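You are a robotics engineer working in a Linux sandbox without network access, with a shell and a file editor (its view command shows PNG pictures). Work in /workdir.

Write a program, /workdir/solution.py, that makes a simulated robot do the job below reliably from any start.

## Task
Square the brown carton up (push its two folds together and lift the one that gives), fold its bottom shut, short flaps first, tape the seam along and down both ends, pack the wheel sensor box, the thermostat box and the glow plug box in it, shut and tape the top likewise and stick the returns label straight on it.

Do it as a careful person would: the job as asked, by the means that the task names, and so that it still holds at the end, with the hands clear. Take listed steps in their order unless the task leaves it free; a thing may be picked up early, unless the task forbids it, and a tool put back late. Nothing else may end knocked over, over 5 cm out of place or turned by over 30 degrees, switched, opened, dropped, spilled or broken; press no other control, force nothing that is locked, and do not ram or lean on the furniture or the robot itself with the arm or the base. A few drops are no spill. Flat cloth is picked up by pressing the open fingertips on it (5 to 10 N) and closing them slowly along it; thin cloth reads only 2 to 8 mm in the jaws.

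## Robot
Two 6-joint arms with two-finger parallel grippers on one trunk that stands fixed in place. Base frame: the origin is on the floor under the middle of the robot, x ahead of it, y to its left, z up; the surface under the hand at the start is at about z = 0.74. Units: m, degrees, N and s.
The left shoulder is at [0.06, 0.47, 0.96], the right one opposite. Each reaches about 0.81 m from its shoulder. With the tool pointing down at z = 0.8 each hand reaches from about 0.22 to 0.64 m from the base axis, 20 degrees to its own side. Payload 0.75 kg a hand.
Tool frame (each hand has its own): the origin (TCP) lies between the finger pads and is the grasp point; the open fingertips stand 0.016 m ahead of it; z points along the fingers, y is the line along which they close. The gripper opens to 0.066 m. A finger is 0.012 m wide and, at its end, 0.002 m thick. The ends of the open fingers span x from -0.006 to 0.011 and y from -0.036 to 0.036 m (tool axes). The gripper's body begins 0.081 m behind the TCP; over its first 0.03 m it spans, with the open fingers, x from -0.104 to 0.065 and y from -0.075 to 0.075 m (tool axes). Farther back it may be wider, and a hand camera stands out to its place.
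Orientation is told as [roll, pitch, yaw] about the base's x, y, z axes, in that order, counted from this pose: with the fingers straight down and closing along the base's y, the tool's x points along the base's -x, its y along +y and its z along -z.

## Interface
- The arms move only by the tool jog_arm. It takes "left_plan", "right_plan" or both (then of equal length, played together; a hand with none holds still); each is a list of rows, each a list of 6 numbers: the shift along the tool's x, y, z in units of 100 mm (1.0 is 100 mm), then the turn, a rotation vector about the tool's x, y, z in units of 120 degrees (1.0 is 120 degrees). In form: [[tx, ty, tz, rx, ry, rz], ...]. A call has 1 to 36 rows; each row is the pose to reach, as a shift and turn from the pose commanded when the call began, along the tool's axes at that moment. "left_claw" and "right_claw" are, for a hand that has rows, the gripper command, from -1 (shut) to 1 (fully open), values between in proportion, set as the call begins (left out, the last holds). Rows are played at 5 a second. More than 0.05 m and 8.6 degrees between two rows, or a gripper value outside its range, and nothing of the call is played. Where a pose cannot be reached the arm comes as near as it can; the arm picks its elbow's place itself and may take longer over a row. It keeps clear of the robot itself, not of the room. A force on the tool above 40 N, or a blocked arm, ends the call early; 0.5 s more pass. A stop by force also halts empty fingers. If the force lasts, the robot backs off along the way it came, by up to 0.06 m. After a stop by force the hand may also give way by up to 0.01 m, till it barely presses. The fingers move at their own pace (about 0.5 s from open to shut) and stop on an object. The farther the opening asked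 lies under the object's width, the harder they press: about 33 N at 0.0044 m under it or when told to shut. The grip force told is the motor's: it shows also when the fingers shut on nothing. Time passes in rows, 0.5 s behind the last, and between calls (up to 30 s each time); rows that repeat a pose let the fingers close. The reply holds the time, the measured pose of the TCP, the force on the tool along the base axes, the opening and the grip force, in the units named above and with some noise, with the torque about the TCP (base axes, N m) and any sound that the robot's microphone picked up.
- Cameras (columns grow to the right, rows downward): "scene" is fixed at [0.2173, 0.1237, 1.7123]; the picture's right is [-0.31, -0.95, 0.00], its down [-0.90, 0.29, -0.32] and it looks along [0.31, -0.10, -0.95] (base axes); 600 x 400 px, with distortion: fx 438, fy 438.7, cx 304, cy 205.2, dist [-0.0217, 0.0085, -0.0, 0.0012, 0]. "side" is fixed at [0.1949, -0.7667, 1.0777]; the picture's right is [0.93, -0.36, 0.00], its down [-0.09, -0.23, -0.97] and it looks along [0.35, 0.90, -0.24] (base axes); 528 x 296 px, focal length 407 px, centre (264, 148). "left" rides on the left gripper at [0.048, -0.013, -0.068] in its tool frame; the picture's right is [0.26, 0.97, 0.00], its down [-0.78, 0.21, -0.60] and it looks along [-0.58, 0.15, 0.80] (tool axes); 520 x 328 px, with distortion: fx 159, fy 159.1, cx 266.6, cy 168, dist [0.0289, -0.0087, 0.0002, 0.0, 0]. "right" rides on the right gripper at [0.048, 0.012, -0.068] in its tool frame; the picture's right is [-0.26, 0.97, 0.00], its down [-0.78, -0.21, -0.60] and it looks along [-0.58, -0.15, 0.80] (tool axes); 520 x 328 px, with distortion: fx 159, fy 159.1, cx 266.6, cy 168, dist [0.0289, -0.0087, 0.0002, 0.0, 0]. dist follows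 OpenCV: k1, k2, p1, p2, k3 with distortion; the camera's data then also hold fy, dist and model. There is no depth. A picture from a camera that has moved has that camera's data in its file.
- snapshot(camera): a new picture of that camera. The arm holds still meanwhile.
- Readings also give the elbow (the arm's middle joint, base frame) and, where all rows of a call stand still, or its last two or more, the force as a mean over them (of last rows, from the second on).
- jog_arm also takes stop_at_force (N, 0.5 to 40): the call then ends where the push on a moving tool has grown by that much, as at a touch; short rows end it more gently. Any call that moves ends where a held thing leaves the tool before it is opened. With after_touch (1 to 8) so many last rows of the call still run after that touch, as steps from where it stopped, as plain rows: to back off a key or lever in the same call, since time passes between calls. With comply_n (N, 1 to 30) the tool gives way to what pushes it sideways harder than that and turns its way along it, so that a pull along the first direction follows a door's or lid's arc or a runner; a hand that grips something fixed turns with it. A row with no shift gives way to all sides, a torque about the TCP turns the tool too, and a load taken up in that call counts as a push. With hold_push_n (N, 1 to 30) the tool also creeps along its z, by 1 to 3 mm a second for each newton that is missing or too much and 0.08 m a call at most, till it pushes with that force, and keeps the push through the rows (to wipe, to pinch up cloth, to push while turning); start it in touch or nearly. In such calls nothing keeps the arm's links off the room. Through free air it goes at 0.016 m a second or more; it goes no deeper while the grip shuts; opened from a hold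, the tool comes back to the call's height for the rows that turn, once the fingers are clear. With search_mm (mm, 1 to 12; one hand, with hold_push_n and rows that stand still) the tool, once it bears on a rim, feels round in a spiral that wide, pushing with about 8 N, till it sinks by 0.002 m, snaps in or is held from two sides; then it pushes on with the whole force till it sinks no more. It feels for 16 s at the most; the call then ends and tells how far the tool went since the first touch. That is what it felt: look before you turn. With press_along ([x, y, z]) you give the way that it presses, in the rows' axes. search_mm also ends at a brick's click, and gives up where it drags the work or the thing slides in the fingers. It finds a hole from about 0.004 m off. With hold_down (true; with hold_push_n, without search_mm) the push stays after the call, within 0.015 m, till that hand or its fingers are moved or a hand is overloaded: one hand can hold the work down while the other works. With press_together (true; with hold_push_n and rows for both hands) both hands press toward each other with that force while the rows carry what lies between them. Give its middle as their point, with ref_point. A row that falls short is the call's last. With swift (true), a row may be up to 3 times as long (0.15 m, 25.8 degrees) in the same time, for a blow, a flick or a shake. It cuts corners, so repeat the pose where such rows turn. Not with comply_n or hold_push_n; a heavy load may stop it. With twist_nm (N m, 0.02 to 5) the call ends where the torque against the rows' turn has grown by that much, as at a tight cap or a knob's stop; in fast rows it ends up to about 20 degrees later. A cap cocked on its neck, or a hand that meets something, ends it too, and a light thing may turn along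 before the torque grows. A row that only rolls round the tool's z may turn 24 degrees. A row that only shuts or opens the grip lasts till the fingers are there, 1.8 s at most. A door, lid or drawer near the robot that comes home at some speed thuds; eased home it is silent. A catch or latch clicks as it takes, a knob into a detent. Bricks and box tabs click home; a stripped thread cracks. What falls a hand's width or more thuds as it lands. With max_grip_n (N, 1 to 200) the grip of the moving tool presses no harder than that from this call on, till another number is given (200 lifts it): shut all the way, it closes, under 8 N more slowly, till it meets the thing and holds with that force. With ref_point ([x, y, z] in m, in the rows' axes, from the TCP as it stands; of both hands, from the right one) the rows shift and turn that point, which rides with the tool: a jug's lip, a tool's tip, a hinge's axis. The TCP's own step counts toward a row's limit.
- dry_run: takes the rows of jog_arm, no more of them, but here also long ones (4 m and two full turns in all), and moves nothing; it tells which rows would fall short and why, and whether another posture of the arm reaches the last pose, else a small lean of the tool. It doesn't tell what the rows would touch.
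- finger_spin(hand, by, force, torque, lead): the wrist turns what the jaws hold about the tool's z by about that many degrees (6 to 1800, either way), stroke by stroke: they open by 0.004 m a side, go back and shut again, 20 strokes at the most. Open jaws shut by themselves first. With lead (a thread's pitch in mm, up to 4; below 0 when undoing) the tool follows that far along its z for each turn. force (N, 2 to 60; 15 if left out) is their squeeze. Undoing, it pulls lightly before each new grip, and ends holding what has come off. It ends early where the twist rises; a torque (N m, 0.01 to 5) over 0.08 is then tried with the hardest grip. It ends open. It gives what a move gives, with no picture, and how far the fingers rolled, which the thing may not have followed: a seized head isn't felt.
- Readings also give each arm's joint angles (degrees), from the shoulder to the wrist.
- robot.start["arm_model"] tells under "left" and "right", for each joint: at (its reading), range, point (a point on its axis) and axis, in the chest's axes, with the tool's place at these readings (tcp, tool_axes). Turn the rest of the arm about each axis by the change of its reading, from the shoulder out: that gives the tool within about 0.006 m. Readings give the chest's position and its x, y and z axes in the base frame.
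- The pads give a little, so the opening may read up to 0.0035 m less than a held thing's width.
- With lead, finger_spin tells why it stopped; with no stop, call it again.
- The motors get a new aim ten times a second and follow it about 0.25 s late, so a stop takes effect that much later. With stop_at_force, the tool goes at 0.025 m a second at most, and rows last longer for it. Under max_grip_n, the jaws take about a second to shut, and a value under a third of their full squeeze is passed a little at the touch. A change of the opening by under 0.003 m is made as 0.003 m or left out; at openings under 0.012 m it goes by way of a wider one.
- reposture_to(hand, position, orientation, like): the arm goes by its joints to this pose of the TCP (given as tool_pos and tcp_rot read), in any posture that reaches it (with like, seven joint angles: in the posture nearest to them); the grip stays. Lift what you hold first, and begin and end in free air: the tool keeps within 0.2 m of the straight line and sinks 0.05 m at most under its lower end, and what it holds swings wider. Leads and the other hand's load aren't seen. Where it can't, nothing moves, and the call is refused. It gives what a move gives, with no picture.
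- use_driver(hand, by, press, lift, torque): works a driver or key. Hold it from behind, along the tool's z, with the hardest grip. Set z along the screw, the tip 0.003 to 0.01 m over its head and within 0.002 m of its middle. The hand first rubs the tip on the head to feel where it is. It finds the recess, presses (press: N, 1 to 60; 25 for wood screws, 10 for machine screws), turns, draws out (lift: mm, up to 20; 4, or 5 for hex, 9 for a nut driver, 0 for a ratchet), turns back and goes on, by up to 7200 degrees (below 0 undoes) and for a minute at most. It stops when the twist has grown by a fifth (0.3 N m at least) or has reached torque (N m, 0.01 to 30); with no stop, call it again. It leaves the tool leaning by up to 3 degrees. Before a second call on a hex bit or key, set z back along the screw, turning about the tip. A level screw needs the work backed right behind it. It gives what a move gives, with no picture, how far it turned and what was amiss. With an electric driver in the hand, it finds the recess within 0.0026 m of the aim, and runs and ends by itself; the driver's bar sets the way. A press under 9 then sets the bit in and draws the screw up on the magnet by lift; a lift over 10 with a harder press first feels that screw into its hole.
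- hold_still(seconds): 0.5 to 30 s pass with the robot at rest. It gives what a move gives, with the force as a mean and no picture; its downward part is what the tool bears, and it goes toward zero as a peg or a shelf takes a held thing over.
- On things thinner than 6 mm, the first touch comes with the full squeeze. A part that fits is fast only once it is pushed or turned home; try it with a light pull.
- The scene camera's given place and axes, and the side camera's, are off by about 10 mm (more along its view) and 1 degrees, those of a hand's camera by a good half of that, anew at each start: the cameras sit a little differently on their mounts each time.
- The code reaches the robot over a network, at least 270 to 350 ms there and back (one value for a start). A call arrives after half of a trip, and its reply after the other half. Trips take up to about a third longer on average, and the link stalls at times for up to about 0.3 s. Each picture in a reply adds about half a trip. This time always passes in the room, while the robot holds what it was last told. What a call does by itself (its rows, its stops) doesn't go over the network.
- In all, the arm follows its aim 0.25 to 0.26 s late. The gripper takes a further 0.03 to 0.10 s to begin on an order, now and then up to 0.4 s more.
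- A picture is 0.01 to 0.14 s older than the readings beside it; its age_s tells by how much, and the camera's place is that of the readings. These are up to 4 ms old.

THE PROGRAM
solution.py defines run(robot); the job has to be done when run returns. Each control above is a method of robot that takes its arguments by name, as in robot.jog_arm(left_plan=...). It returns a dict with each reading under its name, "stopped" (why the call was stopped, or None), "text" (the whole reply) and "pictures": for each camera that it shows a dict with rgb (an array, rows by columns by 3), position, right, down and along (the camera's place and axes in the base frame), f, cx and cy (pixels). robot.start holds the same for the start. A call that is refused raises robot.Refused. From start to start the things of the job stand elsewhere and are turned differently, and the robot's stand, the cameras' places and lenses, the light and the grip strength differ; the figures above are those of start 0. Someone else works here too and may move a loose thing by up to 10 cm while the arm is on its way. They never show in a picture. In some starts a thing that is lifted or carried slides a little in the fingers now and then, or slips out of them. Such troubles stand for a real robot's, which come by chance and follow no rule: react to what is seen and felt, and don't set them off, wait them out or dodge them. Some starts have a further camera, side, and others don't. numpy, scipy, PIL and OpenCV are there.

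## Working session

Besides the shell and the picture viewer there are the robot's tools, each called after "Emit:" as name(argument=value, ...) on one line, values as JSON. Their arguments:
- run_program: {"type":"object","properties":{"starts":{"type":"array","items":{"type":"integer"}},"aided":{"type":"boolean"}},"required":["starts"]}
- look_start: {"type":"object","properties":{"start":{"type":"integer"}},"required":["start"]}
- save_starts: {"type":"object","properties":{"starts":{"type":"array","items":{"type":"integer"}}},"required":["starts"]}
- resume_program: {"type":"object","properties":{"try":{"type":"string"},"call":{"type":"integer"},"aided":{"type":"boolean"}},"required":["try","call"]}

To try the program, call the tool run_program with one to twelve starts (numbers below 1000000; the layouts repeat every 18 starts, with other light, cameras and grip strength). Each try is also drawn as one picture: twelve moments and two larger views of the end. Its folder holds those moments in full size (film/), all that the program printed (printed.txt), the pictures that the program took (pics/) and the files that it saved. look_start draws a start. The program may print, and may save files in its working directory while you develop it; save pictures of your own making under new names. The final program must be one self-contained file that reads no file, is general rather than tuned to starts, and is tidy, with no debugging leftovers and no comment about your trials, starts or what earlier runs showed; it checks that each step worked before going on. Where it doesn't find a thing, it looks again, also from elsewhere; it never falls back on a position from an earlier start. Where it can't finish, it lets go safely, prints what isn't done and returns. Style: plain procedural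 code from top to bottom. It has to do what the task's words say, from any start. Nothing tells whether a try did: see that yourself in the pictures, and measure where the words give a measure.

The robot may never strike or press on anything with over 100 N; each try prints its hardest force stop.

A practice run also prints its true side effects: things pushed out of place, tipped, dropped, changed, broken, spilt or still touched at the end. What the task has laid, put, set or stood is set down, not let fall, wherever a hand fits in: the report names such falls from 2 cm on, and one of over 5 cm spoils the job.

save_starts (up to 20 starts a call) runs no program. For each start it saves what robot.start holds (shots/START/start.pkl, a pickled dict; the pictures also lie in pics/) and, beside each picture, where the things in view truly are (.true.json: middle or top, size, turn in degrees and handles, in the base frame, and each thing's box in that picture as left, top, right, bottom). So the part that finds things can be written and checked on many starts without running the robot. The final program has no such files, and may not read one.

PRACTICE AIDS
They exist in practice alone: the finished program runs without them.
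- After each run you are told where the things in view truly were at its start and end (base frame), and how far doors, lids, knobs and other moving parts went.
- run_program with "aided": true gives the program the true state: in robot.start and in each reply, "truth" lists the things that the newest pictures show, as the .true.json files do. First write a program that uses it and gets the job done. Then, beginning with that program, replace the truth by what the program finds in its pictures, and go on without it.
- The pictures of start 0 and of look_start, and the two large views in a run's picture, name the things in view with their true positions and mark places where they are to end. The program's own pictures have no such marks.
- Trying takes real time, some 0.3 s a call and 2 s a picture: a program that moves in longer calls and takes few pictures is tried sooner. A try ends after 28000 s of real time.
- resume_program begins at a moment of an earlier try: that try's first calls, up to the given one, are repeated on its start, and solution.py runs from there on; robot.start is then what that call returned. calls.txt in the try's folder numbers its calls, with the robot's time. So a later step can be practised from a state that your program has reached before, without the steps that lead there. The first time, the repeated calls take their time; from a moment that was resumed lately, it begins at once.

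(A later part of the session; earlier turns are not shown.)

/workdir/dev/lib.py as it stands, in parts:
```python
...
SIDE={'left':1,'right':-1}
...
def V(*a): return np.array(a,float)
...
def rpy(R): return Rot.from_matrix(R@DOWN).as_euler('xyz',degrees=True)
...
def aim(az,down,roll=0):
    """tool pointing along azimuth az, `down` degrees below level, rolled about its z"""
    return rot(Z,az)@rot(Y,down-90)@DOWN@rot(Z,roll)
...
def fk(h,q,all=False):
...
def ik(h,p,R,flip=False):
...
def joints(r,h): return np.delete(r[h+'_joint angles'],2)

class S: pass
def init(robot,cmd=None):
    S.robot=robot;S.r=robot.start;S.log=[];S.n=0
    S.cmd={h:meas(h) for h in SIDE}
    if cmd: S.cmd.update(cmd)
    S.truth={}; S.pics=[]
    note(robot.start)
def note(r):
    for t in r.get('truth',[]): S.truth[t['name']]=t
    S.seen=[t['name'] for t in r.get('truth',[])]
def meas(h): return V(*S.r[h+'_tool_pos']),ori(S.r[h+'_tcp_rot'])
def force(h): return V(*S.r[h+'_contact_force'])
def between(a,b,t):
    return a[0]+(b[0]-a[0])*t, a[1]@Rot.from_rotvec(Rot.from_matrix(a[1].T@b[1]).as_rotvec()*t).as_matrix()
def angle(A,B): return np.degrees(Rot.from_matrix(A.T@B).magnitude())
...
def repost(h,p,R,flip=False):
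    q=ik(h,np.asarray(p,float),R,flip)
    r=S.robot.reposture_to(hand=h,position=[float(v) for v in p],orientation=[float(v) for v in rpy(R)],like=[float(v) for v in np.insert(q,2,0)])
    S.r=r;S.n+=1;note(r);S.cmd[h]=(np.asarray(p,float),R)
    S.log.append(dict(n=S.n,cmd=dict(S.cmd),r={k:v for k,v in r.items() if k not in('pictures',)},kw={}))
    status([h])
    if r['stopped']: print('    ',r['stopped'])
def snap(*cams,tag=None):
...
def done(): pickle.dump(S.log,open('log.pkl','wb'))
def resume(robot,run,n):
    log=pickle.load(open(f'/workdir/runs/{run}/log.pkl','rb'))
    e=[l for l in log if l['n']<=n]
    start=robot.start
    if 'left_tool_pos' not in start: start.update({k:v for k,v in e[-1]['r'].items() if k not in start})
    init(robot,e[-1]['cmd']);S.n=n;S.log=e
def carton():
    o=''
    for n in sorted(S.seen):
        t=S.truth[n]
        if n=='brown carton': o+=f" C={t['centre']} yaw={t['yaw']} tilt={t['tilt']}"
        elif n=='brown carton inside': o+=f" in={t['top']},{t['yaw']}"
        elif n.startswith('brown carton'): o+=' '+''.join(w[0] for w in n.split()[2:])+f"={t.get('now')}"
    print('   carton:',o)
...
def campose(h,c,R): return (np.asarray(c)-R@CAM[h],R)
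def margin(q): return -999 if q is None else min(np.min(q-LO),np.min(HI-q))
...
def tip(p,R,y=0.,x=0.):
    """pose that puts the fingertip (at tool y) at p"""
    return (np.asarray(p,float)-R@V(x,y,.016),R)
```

```bash
cd /workdir
cat >> dev/lib.py <<'EOF'

# ---- compensated layer
def slack(h,q):
    p,R,J,pts=fk(h,q,True)
    ms=[(1,.8,(pts[1]+pts[2])/2),(2,.8,(pts[2]+pts[4])/2),(4,1.,pts[4]+R[:,2]*.08)]
    if S.load.get(h): ms.append((5,S.load[h][0],p+R@S.load[h][1]))
    g=V(*[sum(m*9.8*np.cross(J[3:,j],c-pts[j])[2] for k,m,c in ms if j<=k) for j in range(6)])
    return g*V(0,.18,.08,.5,.35,.5),V(.19,.54,.14,.2,.25,.2)+np.abs(g)*V(0,.075,.075,.1,.15,0)
def nearik(h,pose,q):
    c=[x for x in(ik(h,*pose,f) for f in(False,True)) if x is not None]
    if not c: raise ValueError(f'{h} out of reach {pose[0]} {rpy(pose[1])}')
    c=[x+360*np.round((q-x)/360) for x in c]
    return min(c,key=lambda x:np.abs(x-q).sum())
def adopt(h):
    q=nearik(h,meas(h),joints(S.r,h));b,w=slack(h,q)
    S.q[h]=q;S.s[h]=np.clip((nearik(h,S.cmd[h],q)-q-b)/w,-1,1)
def pose(h): return fk(h,S.q[h])
def begin(robot,run=None,n=None):
    S.load={};S.q={};S.s={}
    if run:
        resume(robot,run,n)
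        st=[l for l in S.log if 'q' in l][-1];S.q,S.s,S.load=dict(st['q']),dict(st['s']),dict(st['load'])
    else:
        init(robot)
        for h in SIDE: jump(h,V(.35,.3*SIDE[h],1.0),aim(0,90))
def keep(): S.log[-1].update(q=dict(S.q),s=dict(S.s),load=dict(S.load))
def jump(h,p,R,flip=False):
    repost(h,p,R,flip);adopt(h);keep()
def contact(h):
    q=S.q[h];p,R,J,pts=fk(h,q,True);b,w=slack(h,q)
    Jw=np.array([np.cross(J[3:,j],pts[4]-pts[j]) for j in range(3)])
    return force(h)+np.linalg.solve(Jw,S.s[h][:3]*V(.17,.55+(w[1]-.54)*1.4,.88)+V(0,b[1]*.25,0))
def stat(hs):
    o=f"[{S.n}]"
    for h in hs:
        p,R=meas(h);c=pose(h)
        o+=f" {h[0]} p={p.round(3)} e={np.round((p-c[0])*1000,1)} a={angle(R,c[1]):.1f} F={contact(h).round(0)} o={S.r[h+'_opening']*1000:.1f}"
    print(' '.join(o.split()).replace('[ ','[').replace('. ',' ').replace('.]',']'))
def go(left=None,right=None,step=0.03,turn=6,hold=0,quiet=False,joint=False,**kw):
    way={h:(w if isinstance(w,list) else [w]) for h,w in(('left',left),('right',right)) if w is not None}
    for h in SIDE:
        if h+'_claw' in kw and h not in way: way[h]=[pose(h)]
    m=max(len(w) for w in way.values())
    cur={h:pose(h) for h in way};Q={h:[S.q[h]] for h in way}
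    for i in range(m):
        nx={}
        for h,w in way.items():
            p,R=w[min(i,len(w)-1)]
            nx[h]=(cur[h][0] if p is None else np.asarray(p,float),cur[h][1] if R is None else R)
        n=max(max(np.linalg.norm(nx[h][0]-cur[h][0])/step,angle(nx[h][1],cur[h][1])/turn) for h in way)
        if joint:
            ends={h:ik(h,*nx[h],Q[h][-1][4]<0) for h in way}
            n=max([n*1.2]+[np.abs(ends[h]-Q[h][-1]).max()/turn for h in way])
        n=max(1,int(np.ceil(n-1e-6)))
        for h in way:
            q0=Q[h][-1]
            for k in range(n): Q[h].append(q0+(ends[h]-q0)*(k+1)/n if joint else nearik(h,between(cur[h],nx[h],(k+1)/n),Q[h][-1]))
        cur=nx
    rows={}
    for h in way:
        Q[h]+=[Q[h][-1]]*hold;s=S.s[h];rows[h]=[]
        worst=min(Q[h],key=margin)
        if margin(worst)<1: print('!!! joint limit',h,worst)
        for a,q in zip(Q[h],Q[h][1:]):
            s=np.clip(s+(q-a)/.08,-1,1);b,w=slack(h,q)
            rows[h].append((q,s,fk(h,q+b+s*w)))
    N=len(next(iter(rows.values())))
    for a in range(0,N,36):
        args=dict(kw)
        for h in way:
            p0,R0=S.cmd[h]
            args[h+'_plan']=[[float(v) for v in np.r_[R0.T@(p-p0)*10,Rot.from_matrix(R0.T@R).as_rotvec(degrees=True)/120]] for _,_,(p,R) in rows[h][a:a+36]]
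        r=S.robot.jog_arm(**args);S.r=r;S.n+=1;note(r)
        extra=[l for l in r['text'].split('\n') if not l.startswith(('time_s','left_','right_','chest','left joints','right joints','stops so far'))]
        short=any('out of reach' in l for l in extra)
        for h in way:
            part=rows[h][a:a+36]
            if r['stopped'] and "row's line" in r['text']:
                line=[S.cmd[h]]+[x[2] for x in part]
                S.cmd[h]=min((between(u,v,t) for u,v in zip(line,line[1:]) for t in np.linspace(0,1,41)),key=lambda c:np.linalg.norm(c[0]-meas(h)[0]));adopt(h)
            elif r['stopped'] or short: S.cmd[h]=meas(h);adopt(h)
            else: S.q[h],S.s[h],S.cmd[h]=part[-1]
        S.log.append(dict(n=S.n,cmd=dict(S.cmd),r={k:v for k,v in r.items() if k not in('pictures',)},kw=kw));keep()
        if (not quiet and a+36>=N) or extra: stat(way)
        if extra: print('    ',[e[:150] for e in extra])
        if r['stopped'] or short: return False
    return True
def shift(h,d): p,R=pose(h); return (p+np.asarray(d,float),R)
EOF
cat > solution.py <<'EOF'
import sys; sys.path.insert(0,'/workdir/dev')
from lib import *
def run(robot):
    begin(robot)
    RL=aim(-90,90);RR=aim(90,90)
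    go(left=tip(V(.485,.20,.85),RL,x=-.006),right=tip(V(.485,-.232,.85),RR,x=-.006),left_claw=-1,right_claw=-1,joint=True)
    go(left=tip(V(.485,.192,.75),RL,x=-.006),right=tip(V(.485,-.232,.75),RR,x=-.006),step=.015)
    go(left=tip(V(.485,.192,.74),RL,x=-.006),right=tip(V(.485,-.232,.74),RR,x=-.006),step=.003)
    snap('scene','left','right');carton()
    for k in range(7):
        go(left=shift('left',-Y*.007),right=shift('right',Y*.007),step=.003);carton()
    snap('side','right');carton()
    for k in range(4):
        go(right=shift('right',Z*.007),step=.003);carton()
    snap('side','right');carton()
    done()
EOF
```

```text
(no output)
```

Emit:
run_program(starts=[0], aided=true)

```text
start 0: the program ran to its end; ended at 34 s after 23 calls; force stops 1, the hardest at 40 N; side effects: returns carton back is still touched; returns carton left is still touched; picture: runs/010_start0/film.png
truly, at the start (base frame, m): brown carton middle [0.48, 0.065, 0.742], turned -90.0 degrees; wheel sensor box middle [0.374, 0.247, 0.758], turned -176.0 degrees; brown carton inside top [0.435, 0.065, 0.828], turned -90.0 degrees; thermostat box middle [0.511, 0.342, 0.76], turned -53.0 degrees; glow plug box middle [0.623, 0.282, 0.754], turned 59.0 degrees; returns label middle [0.405, -0.33, 0.815], turned -90.0 degrees; brown carton back bottom flap middle [0.386, -0.105, 0.752], turned to 0.0 degrees (shut 90.0, open 0.0); brown carton right bottom flap middle [0.39, -0.14, 0.745], turned to -0.0 degrees (shut 90.0, open 0.0); brown carton front bottom flap middle [0.386, 0.065, 0.742], turned to 0.0 degrees (shut 90.0, open 0.0); brown carton back wall middle [0.48, -0.105, 0.752], turned to 178.0 degrees (shut 90.0, open 0.0); brown carton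 left bottom flap middle [0.39, 0.1, 0.749], turned to 0.0 degrees (shut 90.0, open 0.0); brown carton left wall middle [0.48, 0.1, 0.749], turned to 2.0 degrees (shut 90.0, open 0.0); brown carton back top flap middle [0.574, -0.105, 0.752], turned to 0.0 degrees (shut 90.0, open 0.0); brown carton right top flap middle [0.57, -0.14, 0.745], turned to -0.0 degrees (shut 90.0, open 0.0); brown carton front top flap middle [0.574, 0.065, 0.742], turned to 0.0 degrees (shut 90.0, open 0.0); brown carton left top flap middle [0.57, 0.1, 0.749], turned to 0.0 degrees (shut 90.0, open 0.0)
truly, at the end (base frame, m): brown carton middle [0.494, 0.067, 0.757], turned -89.0 degrees; wheel sensor box middle [0.374, 0.247, 0.758], turned -176.0 degrees; brown carton inside top [0.447, 0.072, 0.843], turned -89.0 degrees; thermostat box middle [0.511, 0.342, 0.76], turned -53.0 degrees; glow plug box middle [0.623, 0.282, 0.754], turned 59.0 degrees; returns label middle [0.405, -0.33, 0.815], turned -90.0 degrees; brown carton left wall middle [0.493, 0.102, 0.762], turned to 2.0 degrees (shut 90.0, open 0.0); brown carton right wall middle [0.497, -0.138, 0.776], turned to 2.0 degrees (shut 90.0, open 0.0); brown carton left top flap middle [0.583, 0.104, 0.763], turned to 0.0 degrees (shut 90.0, open 0.0); brown carton right top flap middle [0.587, -0.136, 0.777], turned to -0.0 degrees (shut 90.0, open 0.0); label feeder middle [0.431, -0.33, 0.777], turned -90.0 degrees; brown carton back wall middle [0.497, -0.102, 0.78], turned to 178.0 degrees (shut 90.0, open 0.0); brown carton right bottom flap middle [0.407, -0.139, 0.774], turned to -0.0 degrees (shut 90.0, open 0.0); brown carton left bottom flap middle [0.403, 0.101, 0.76], turned to 0.0 degrees (shut 90.0, open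 0.0); brown carton front top flap middle [0.587, 0.069, 0.759], turned to 0.0 degrees (shut 90.0, open 0.0); brown carton back top flap middle [0.59, -0.1, 0.781], turned to 0.0 degrees (shut 90.0, open 0.0)
truly, parts that move: brown carton back bottom flap turns from 90 (shut) to 0 (open) degrees: 0 at the start, 0 to 0 on the way, 0 at the end; brown carton right bottom flap turns from 90 (shut) to 0 (open) degrees: -0 at the start, -0 to -0 on the way, -0 at the end; brown carton front bottom flap turns from 90 (shut) to 0 (open) degrees: 0 at the start, 0 to 0 on the way, 0 at the end; brown carton back wall turns from 90 (shut) to 0 (open) degrees: 178 at the start, 178 to 178 on the way, 178 at the end; brown carton left bottom flap turns from 90 (shut) to 0 (open) degrees: 0 at the start, 0 to 0 on the way, 0 at the end; brown carton left wall turns from 90 (shut) to 0 (open) degrees: 2 at the start, 2 to 2 on the way, 2 at the end; brown carton back top flap turns from 90 (shut) to 0 (open) degrees: 0 at the start, 0 to 0 on the way, 0 at the end; brown carton right top flap turns from 90 (shut) to 0 (open) degrees: -0 at the start, -0 to -0 on the way, -0 at the end
 a=2.0 F=[-9 15 9] o=0.0 r p=[0.49 -0.226 0.757] e=[5 -16.4 0.7] a=1.7 F=[-1 -12 4] o=0.0
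   carton:  C=[0.483, 0.068, 0.742] yaw=-90.0 tilt=0 btf=0.0 bw=178.0 fbf=0.0 ftf=0.0 in=[0.439, 0.068, 0.829],-90.0 lbf=0.0 ltf=0.0 lw=2.0 rbf=-0.0 rtf=-0.0
[13] l p=[0.492 0.188 0.757] e=[6.7 24.8 1 ] a=2.6 F=[-10 20 10] o=0.0 r p=[0.493 -0.226 0.756] e=[8.3 -23.3 0.5] a=2.3 F=[-4 -17 5] o=0.0
   carton:  C=[0.485, 0.068, 0.742] yaw=-89.0 tilt=0 btf=0.0 bw=178.0 fbf=0.0 ftf=0.0 in=[0.441, 0.067, 0.829],-89.0 lbf=0.0 ltf=0.0 lw=2.0 rbf=-0.0 rtf=-0.0
[14] l p=[0.494 0.188 0.757] e=[0 0 0] a=0.0 F=[1 -0 -0] o=0.0 r p=[0.497 -0.227 0.756] e=[-0 0 0] a=0.0 F=[-2 -1 -1] o=0.0
     ['stopped in row 3 (left hand): the force on the tool passed its limit at 40 N (the readings are from after the stop); the commanded pose is now the mea']
   carton:  C=[0.487, 0.067, 0.742] yaw=-89.0 tilt=0 bbf=0.0 btf=0.0 bw=178.0 ftf=0.0 in=[0.443, 0.067, 0.829],-89.0 lbf=0.0 ltf=0.0 lw=2.0 rbf=-0.0 rtf=-0.0
[15] l p=[0.5 0.187 0.764] e=[5.1 6.6 6.6] a=0.8 F=[-1 8 -1] o=0.0 r p=[0.501 -0.227 0.76 ] e=[4.2 -6.8 3.9] a=0.8 F=[2 -6 -2] o=0.0
   carton:  C=[0.492, 0.067, 0.747] yaw=-89.0 tilt=1 bbf=0.0 btf=0.0 bw=178.0 ftf=0.0 in=[0.447, 0.066, 0.834],-89.0 lbf=0.0 ltf=0.0 lw=2.0 rbf=-0.0 rtf=-0.0
   carton:  C=[0.492, 0.067, 0.747] yaw=-89.0 tilt=1 btf=0.0 bw=178.0 ftf=0.0 in=[0.447, 0.066, 0.834],-89.0 lbf=0.0 ltf=0.0 lw=2.0 rbf=-0.0 rtf=-0.0 rw=2.0
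[18] r p=[0.503 -0.227 0.771] e=[5.6 -7 8 ] a=1.1 F=[-1 -7 -1] o=0.0
   carton:  C=[0.493, 0.067, 0.751] yaw=-89.0 tilt=1 btf=0.0 bw=178.0 ftf=0.0 in=[0.448, 0.068, 0.837],-89.0 lbf=0.0 ltf=0.0 lw=2.0 rbf=-0.0 rtf=-0.0 rw=2.0
[19] r p=[0.503 -0.227 0.779] e=[6.3 -6.6 8.6] a=1.3 F=[1 -5 -1] o=0.0
   carton:  C=[0.493, 0.067, 0.753] yaw=-89.0 tilt=2 btf=0.0 bw=178.0 ftf=0.0 in=[0.448, 0.069, 0.839],-89.0 lbf=0.0 ltf=0.0 lw=2.0 rbf=-0.0 rtf=-0.0 rw=2.0
[20] r p=[0.503 -0.226 0.786] e=[6.2 -6 9 ] a=1.1 F=[-1 -6 -1] o=0.0
   carton:  C=[0.493, 0.067, 0.755] yaw=-89.0 tilt=3 btf=0.0 bw=178.0 ftf=0.0 in=[0.447, 0.071, 0.841],-89.0 lbf=0.0 ltf=0.0 lw=2.0 rbf=-0.0 rtf=-0.0 rw=2.0
[21] r p=[0.503 -0.226 0.794] e=[6.4 -5.4 9.6] a=1.2 F=[0 -6 -0] o=0.0
   carton:  C=[0.494, 0.067, 0.757] yaw=-89.0 tilt=4 btf=0.0 bw=178.0 ftf=0.0 in=[0.447, 0.072, 0.843],-89.0 lbf=0.0 ltf=0.0 lw=2.0 rbf=-0.0 rtf=-0.0 rw=2.0
   carton:  C=[0.494, 0.067, 0.757] yaw=-89.0 tilt=4 btf=0.0 bw=178.0 ftf=0.0 in=[0.447, 0.072, 0.843],-89.0 lbf=0.0 ltf=0.0 lw=2.0 rbf=-0.0 rtf=-0.0 rw=2.0
```

```bash
cd /workdir; head -12 runs/010_start0/printed.txt | cut -c1-200; cat > solution.py <<'EOF'
import sys; sys.path.insert(0,'/workdir/dev')
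from lib import *
def run(robot):
    begin(robot)
    # camera just in front of the bench edge, near bench height
    for h,ys in (('left',(.18,.02)),('right',(-.22,-.06))):
        R=aim(0,75)
        go(**{h:campose(h,V(.205,ys[0],.90),R)},joint=True,quiet=True)
        for y in ys:
            go(**{h:campose(h,V(.205,y,.765),R)},quiet=True);snap(h)
        go(**{h:campose(h,V(.205,y,.9),R)},quiet=True)
        go(**{h:campose(h,V(.30,ys[0],.9),aim(0,35))},quiet=True,joint=True)
        go(**{h:campose(h,V(.305,ys[0],.775),aim(0,35))},quiet=True,step=.015);snap(h)
        go(**{h:campose(h,V(.30,ys[0],.9),aim(0,35))},quiet=True)
        go(**{h:(V(.35,.3*SIDE[h],1.0),aim(0,90))},joint=True,quiet=True)
    done()
EOF
```

```text
[1] t=1 | l p=[0.3519 0.3008 0.9906] e=[ 1.9  0.8 -9.4] a=1.5 F=[ 5.8 -2.8  1.2] o=0.0661
[2] t=4 | r p=[ 0.3507 -0.299   0.9894] e=[  0.7   1.  -10.6] a=2.1 F=[6.6 4.8 1.3] o=0.0661
[3] l p=[0.485 0.207 0.867] e=[-0.1 0.9 0.7] a=0.3 F=[0 -0 0] o=0.0 r p=[0.485 -0.238 0.867] e=[-0.1 -0 0.6] a=0.4 F=[0 0 -0] o=0.0
[4] l p=[0.486 0.197 0.768] e=[1.3 -0.8 1.5] a=0.5 F=[4 -2 -1] o=0.0 r p=[0.485 -0.238 0.767] e=[0.1 -0.5 0.7] a=0.2 F=[-1 -0 0] o=0.0
[5] l p=[0.486 0.197 0.757] e=[0.7 -1.3 1.2] a=0.4 F=[0 0 2] o=0.0 r p=[0.485 -0.239 0.756] e=[-0.3 -1.1 0.5] a=0.2 F=[-2 -2 2] o=0.0
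   carton:  C=[0.48, 0.065, 0.742] yaw=-90.0 tilt=0 bbf=0.0 btf=0.0 bw=178.0 ftf=0.0 in=[0.435, 0.065, 0.828],-90.0 lbf=0.0 ltf=0.0 lw=2.0 rbf=-0.0 rtf=-0.0
[9] l p=[0.486 0.195 0.757] e=[1.2 4.1 1.2] a=0.6 F=[-1 3 2] o=0.0 r p=[0.485 -0.23 0.757] e=[0.1 0.5 0.6] a=0.3 F=[-1 -1 0] o=0.0
   carton:  C=[0.48, 0.065, 0.742] yaw=-90.0 tilt=0 bbf=0.0 btf=0.0 bw=178.0 ftf=0.0 in=[0.435, 0.065, 0.828],-90.0 lbf=0.0 ltf=0.0 lw=2.0 rbf=-0.0 rtf=-0.0
[10] l p=[0.486 0.189 0.757] e=[1.4 4.9 1.2] a=0.8 F=[-3 7 4] o=0.0 r p=[0.486 -0.226 0.757] e=[0.6 -2.3 0.8] a=0.5 F=[5 -1 1] o=0.0
   carton:  C=[0.48, 0.068, 0.742] yaw=-90.0 tilt=0 btf=0.0 bw=178.0 fbf=0.0 ftf=0.0 in=[0.435, 0.068, 0.829],-90.0 lbf=0.0 ltf=0.0 lw=2.0 rbf=-0.0 rtf=-0.0
[11] l p=[0.488 0.189 0.757] e=[2.7 11.6 1.1] a=1.4 F=[-6 11 6] o=0.0 r p=[0.488 -0.226 0.757] e=[2.5 -9.2 0.6] a=0.9 F=[-3 -8 3] o=0.0
   carton:  C=[0.481, 0.068, 0.742] yaw=-90.0 tilt=0 btf=0.0 bw=178.0 fbf=0.0 ftf=0.0 in=[0.436, 0.068, 0.829],-90.0 lbf=0.0 ltf=0.0 lw=2.0 rbf=-0.0 rtf=-0.0
```

Emit:
run_program(starts=[0], aided=true)

```text
start 0: the program ran to its end; ended at 50 s after 24 calls; force stops 0; side effects: none; picture: runs/011_start0/film.png
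truly, at the start (base frame, m): brown carton middle [0.48, 0.065, 0.742], turned -90.0 degrees; wheel sensor box middle [0.374, 0.247, 0.758], turned -176.0 degrees; brown carton inside top [0.435, 0.065, 0.828], turned -90.0 degrees; thermostat box middle [0.511, 0.342, 0.76], turned -53.0 degrees; glow plug box middle [0.623, 0.282, 0.754], turned 59.0 degrees; returns label middle [0.405, -0.33, 0.815], turned -90.0 degrees; brown carton back bottom flap middle [0.386, -0.105, 0.752], turned to 0.0 degrees (shut 90.0, open 0.0); brown carton right bottom flap middle [0.39, -0.14, 0.745], turned to -0.0 degrees (shut 90.0, open 0.0); brown carton front bottom flap middle [0.386, 0.065, 0.742], turned to 0.0 degrees (shut 90.0, open 0.0); brown carton back wall middle [0.48, -0.105, 0.752], turned to 178.0 degrees (shut 90.0, open 0.0); brown carton left bottom flap middle [0.39, 0.1, 0.749], turned to 0.0 degrees (shut 90.0, open 0.0); brown carton left wall middle [0.48, 0.1, 0.749], turned to 2.0 degrees (shut 90.0, open 0.0); brown carton back top flap middle [0.574, -0.105, 0.752], turned to 0.0 degrees (shut 90.0, open 0.0); brown carton right top flap middle [0.57, -0.14, 0.745], turned to -0.0 degrees (shut 90.0, open 0.0); brown carton front top flap middle [0.574, 0.065, 0.742], turned to 0.0 degrees (shut 90.0, open 0.0); brown carton left top flap middle [0.57, 0.1, 0.749], turned to 0.0 degrees (shut 90.0, open 0.0)
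truly, at the end (base frame, m): brown carton middle [0.48, 0.065, 0.742], turned -90.0 degrees; wheel sensor box middle [0.377, 0.246, 0.758], turned -177.0 degrees; brown carton inside top [0.435, 0.065, 0.828], turned -90.0 degrees; thermostat box middle [0.511, 0.342, 0.76], turned -53.0 degrees; glow plug box middle [0.623, 0.282, 0.754], turned 59.0 degrees; returns label middle [0.405, -0.331, 0.815], turned -89.0 degrees; label feeder middle [0.431, -0.331, 0.777], turned -89.0 degrees; brown carton right bottom flap middle [0.39, -0.14, 0.745], turned to -0.0 degrees (shut 90.0, open 0.0); brown carton back bottom flap middle [0.386, -0.105, 0.752], turned to 0.0 degrees (shut 90.0, open 0.0); brown carton left bottom flap middle [0.39, 0.1, 0.749], turned to 0.0 degrees (shut 90.0, open 0.0); brown carton back wall middle [0.48, -0.105, 0.752], turned to 178.0 degrees (shut 90.0, open 0.0); brown carton left wall middle [0.48, 0.1, 0.749], turned to 2.0 degrees (shut 90.0, open 0.0); brown carton front bottom flap middle [0.386, 0.065, 0.742], turned to 0.0 degrees (shut 90.0, open 0.0); brown carton right top flap middle [0.57, -0.14, 0.745], turned to -0.0 degrees (shut 90.0, open 0.0); red tape gun middle [0.626, -0.404, 0.769], turned -98.0 degrees; brown carton back top flap middle [0.574, -0.105, 0.752], turned to 0.0 degrees (shut 90.0, open 0.0)
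truly, parts that move: brown carton back bottom flap turns from 90 (shut) to 0 (open) degrees: 0 at the start, 0 to 0 on the way, 0 at the end; brown carton right bottom flap turns from 90 (shut) to 0 (open) degrees: -0 at the start, -0 to -0 on the way, -0 at the end; brown carton front bottom flap turns from 90 (shut) to 0 (open) degrees: 0 at the start, 0 to 0 on the way, 0 at the end; brown carton back wall turns from 90 (shut) to 0 (open) degrees: 178 at the start, 178 to 178 on the way, 178 at the end; brown carton left bottom flap turns from 90 (shut) to 0 (open) degrees: 0 at the start, 0 to 0 on the way, 0 at the end; brown carton left wall turns from 90 (shut) to 0 (open) degrees: 2 at the start, 2 to 2 on the way, 2 at the end; brown carton back top flap turns from 90 (shut) to 0 (open) degrees: 0 at the start, 0 to 0 on the way, 0 at the end; brown carton right top flap turns from 90 (shut) to 0 (open) degrees: -0 at the start, -0 to -0 on the way, -0 at the end
[1] t=1 | l p=[0.3519 0.3008 0.9906] e=[ 1.9  0.8 -9.4] a=1.5 F=[ 5.8 -2.8  1.2] o=0.0661
[2] t=4 | r p=[ 0.3507 -0.299   0.9894] e=[  0.7   1.  -10.6] a=2.1 F=[6.6 4.8 1.3] o=0.0661
```

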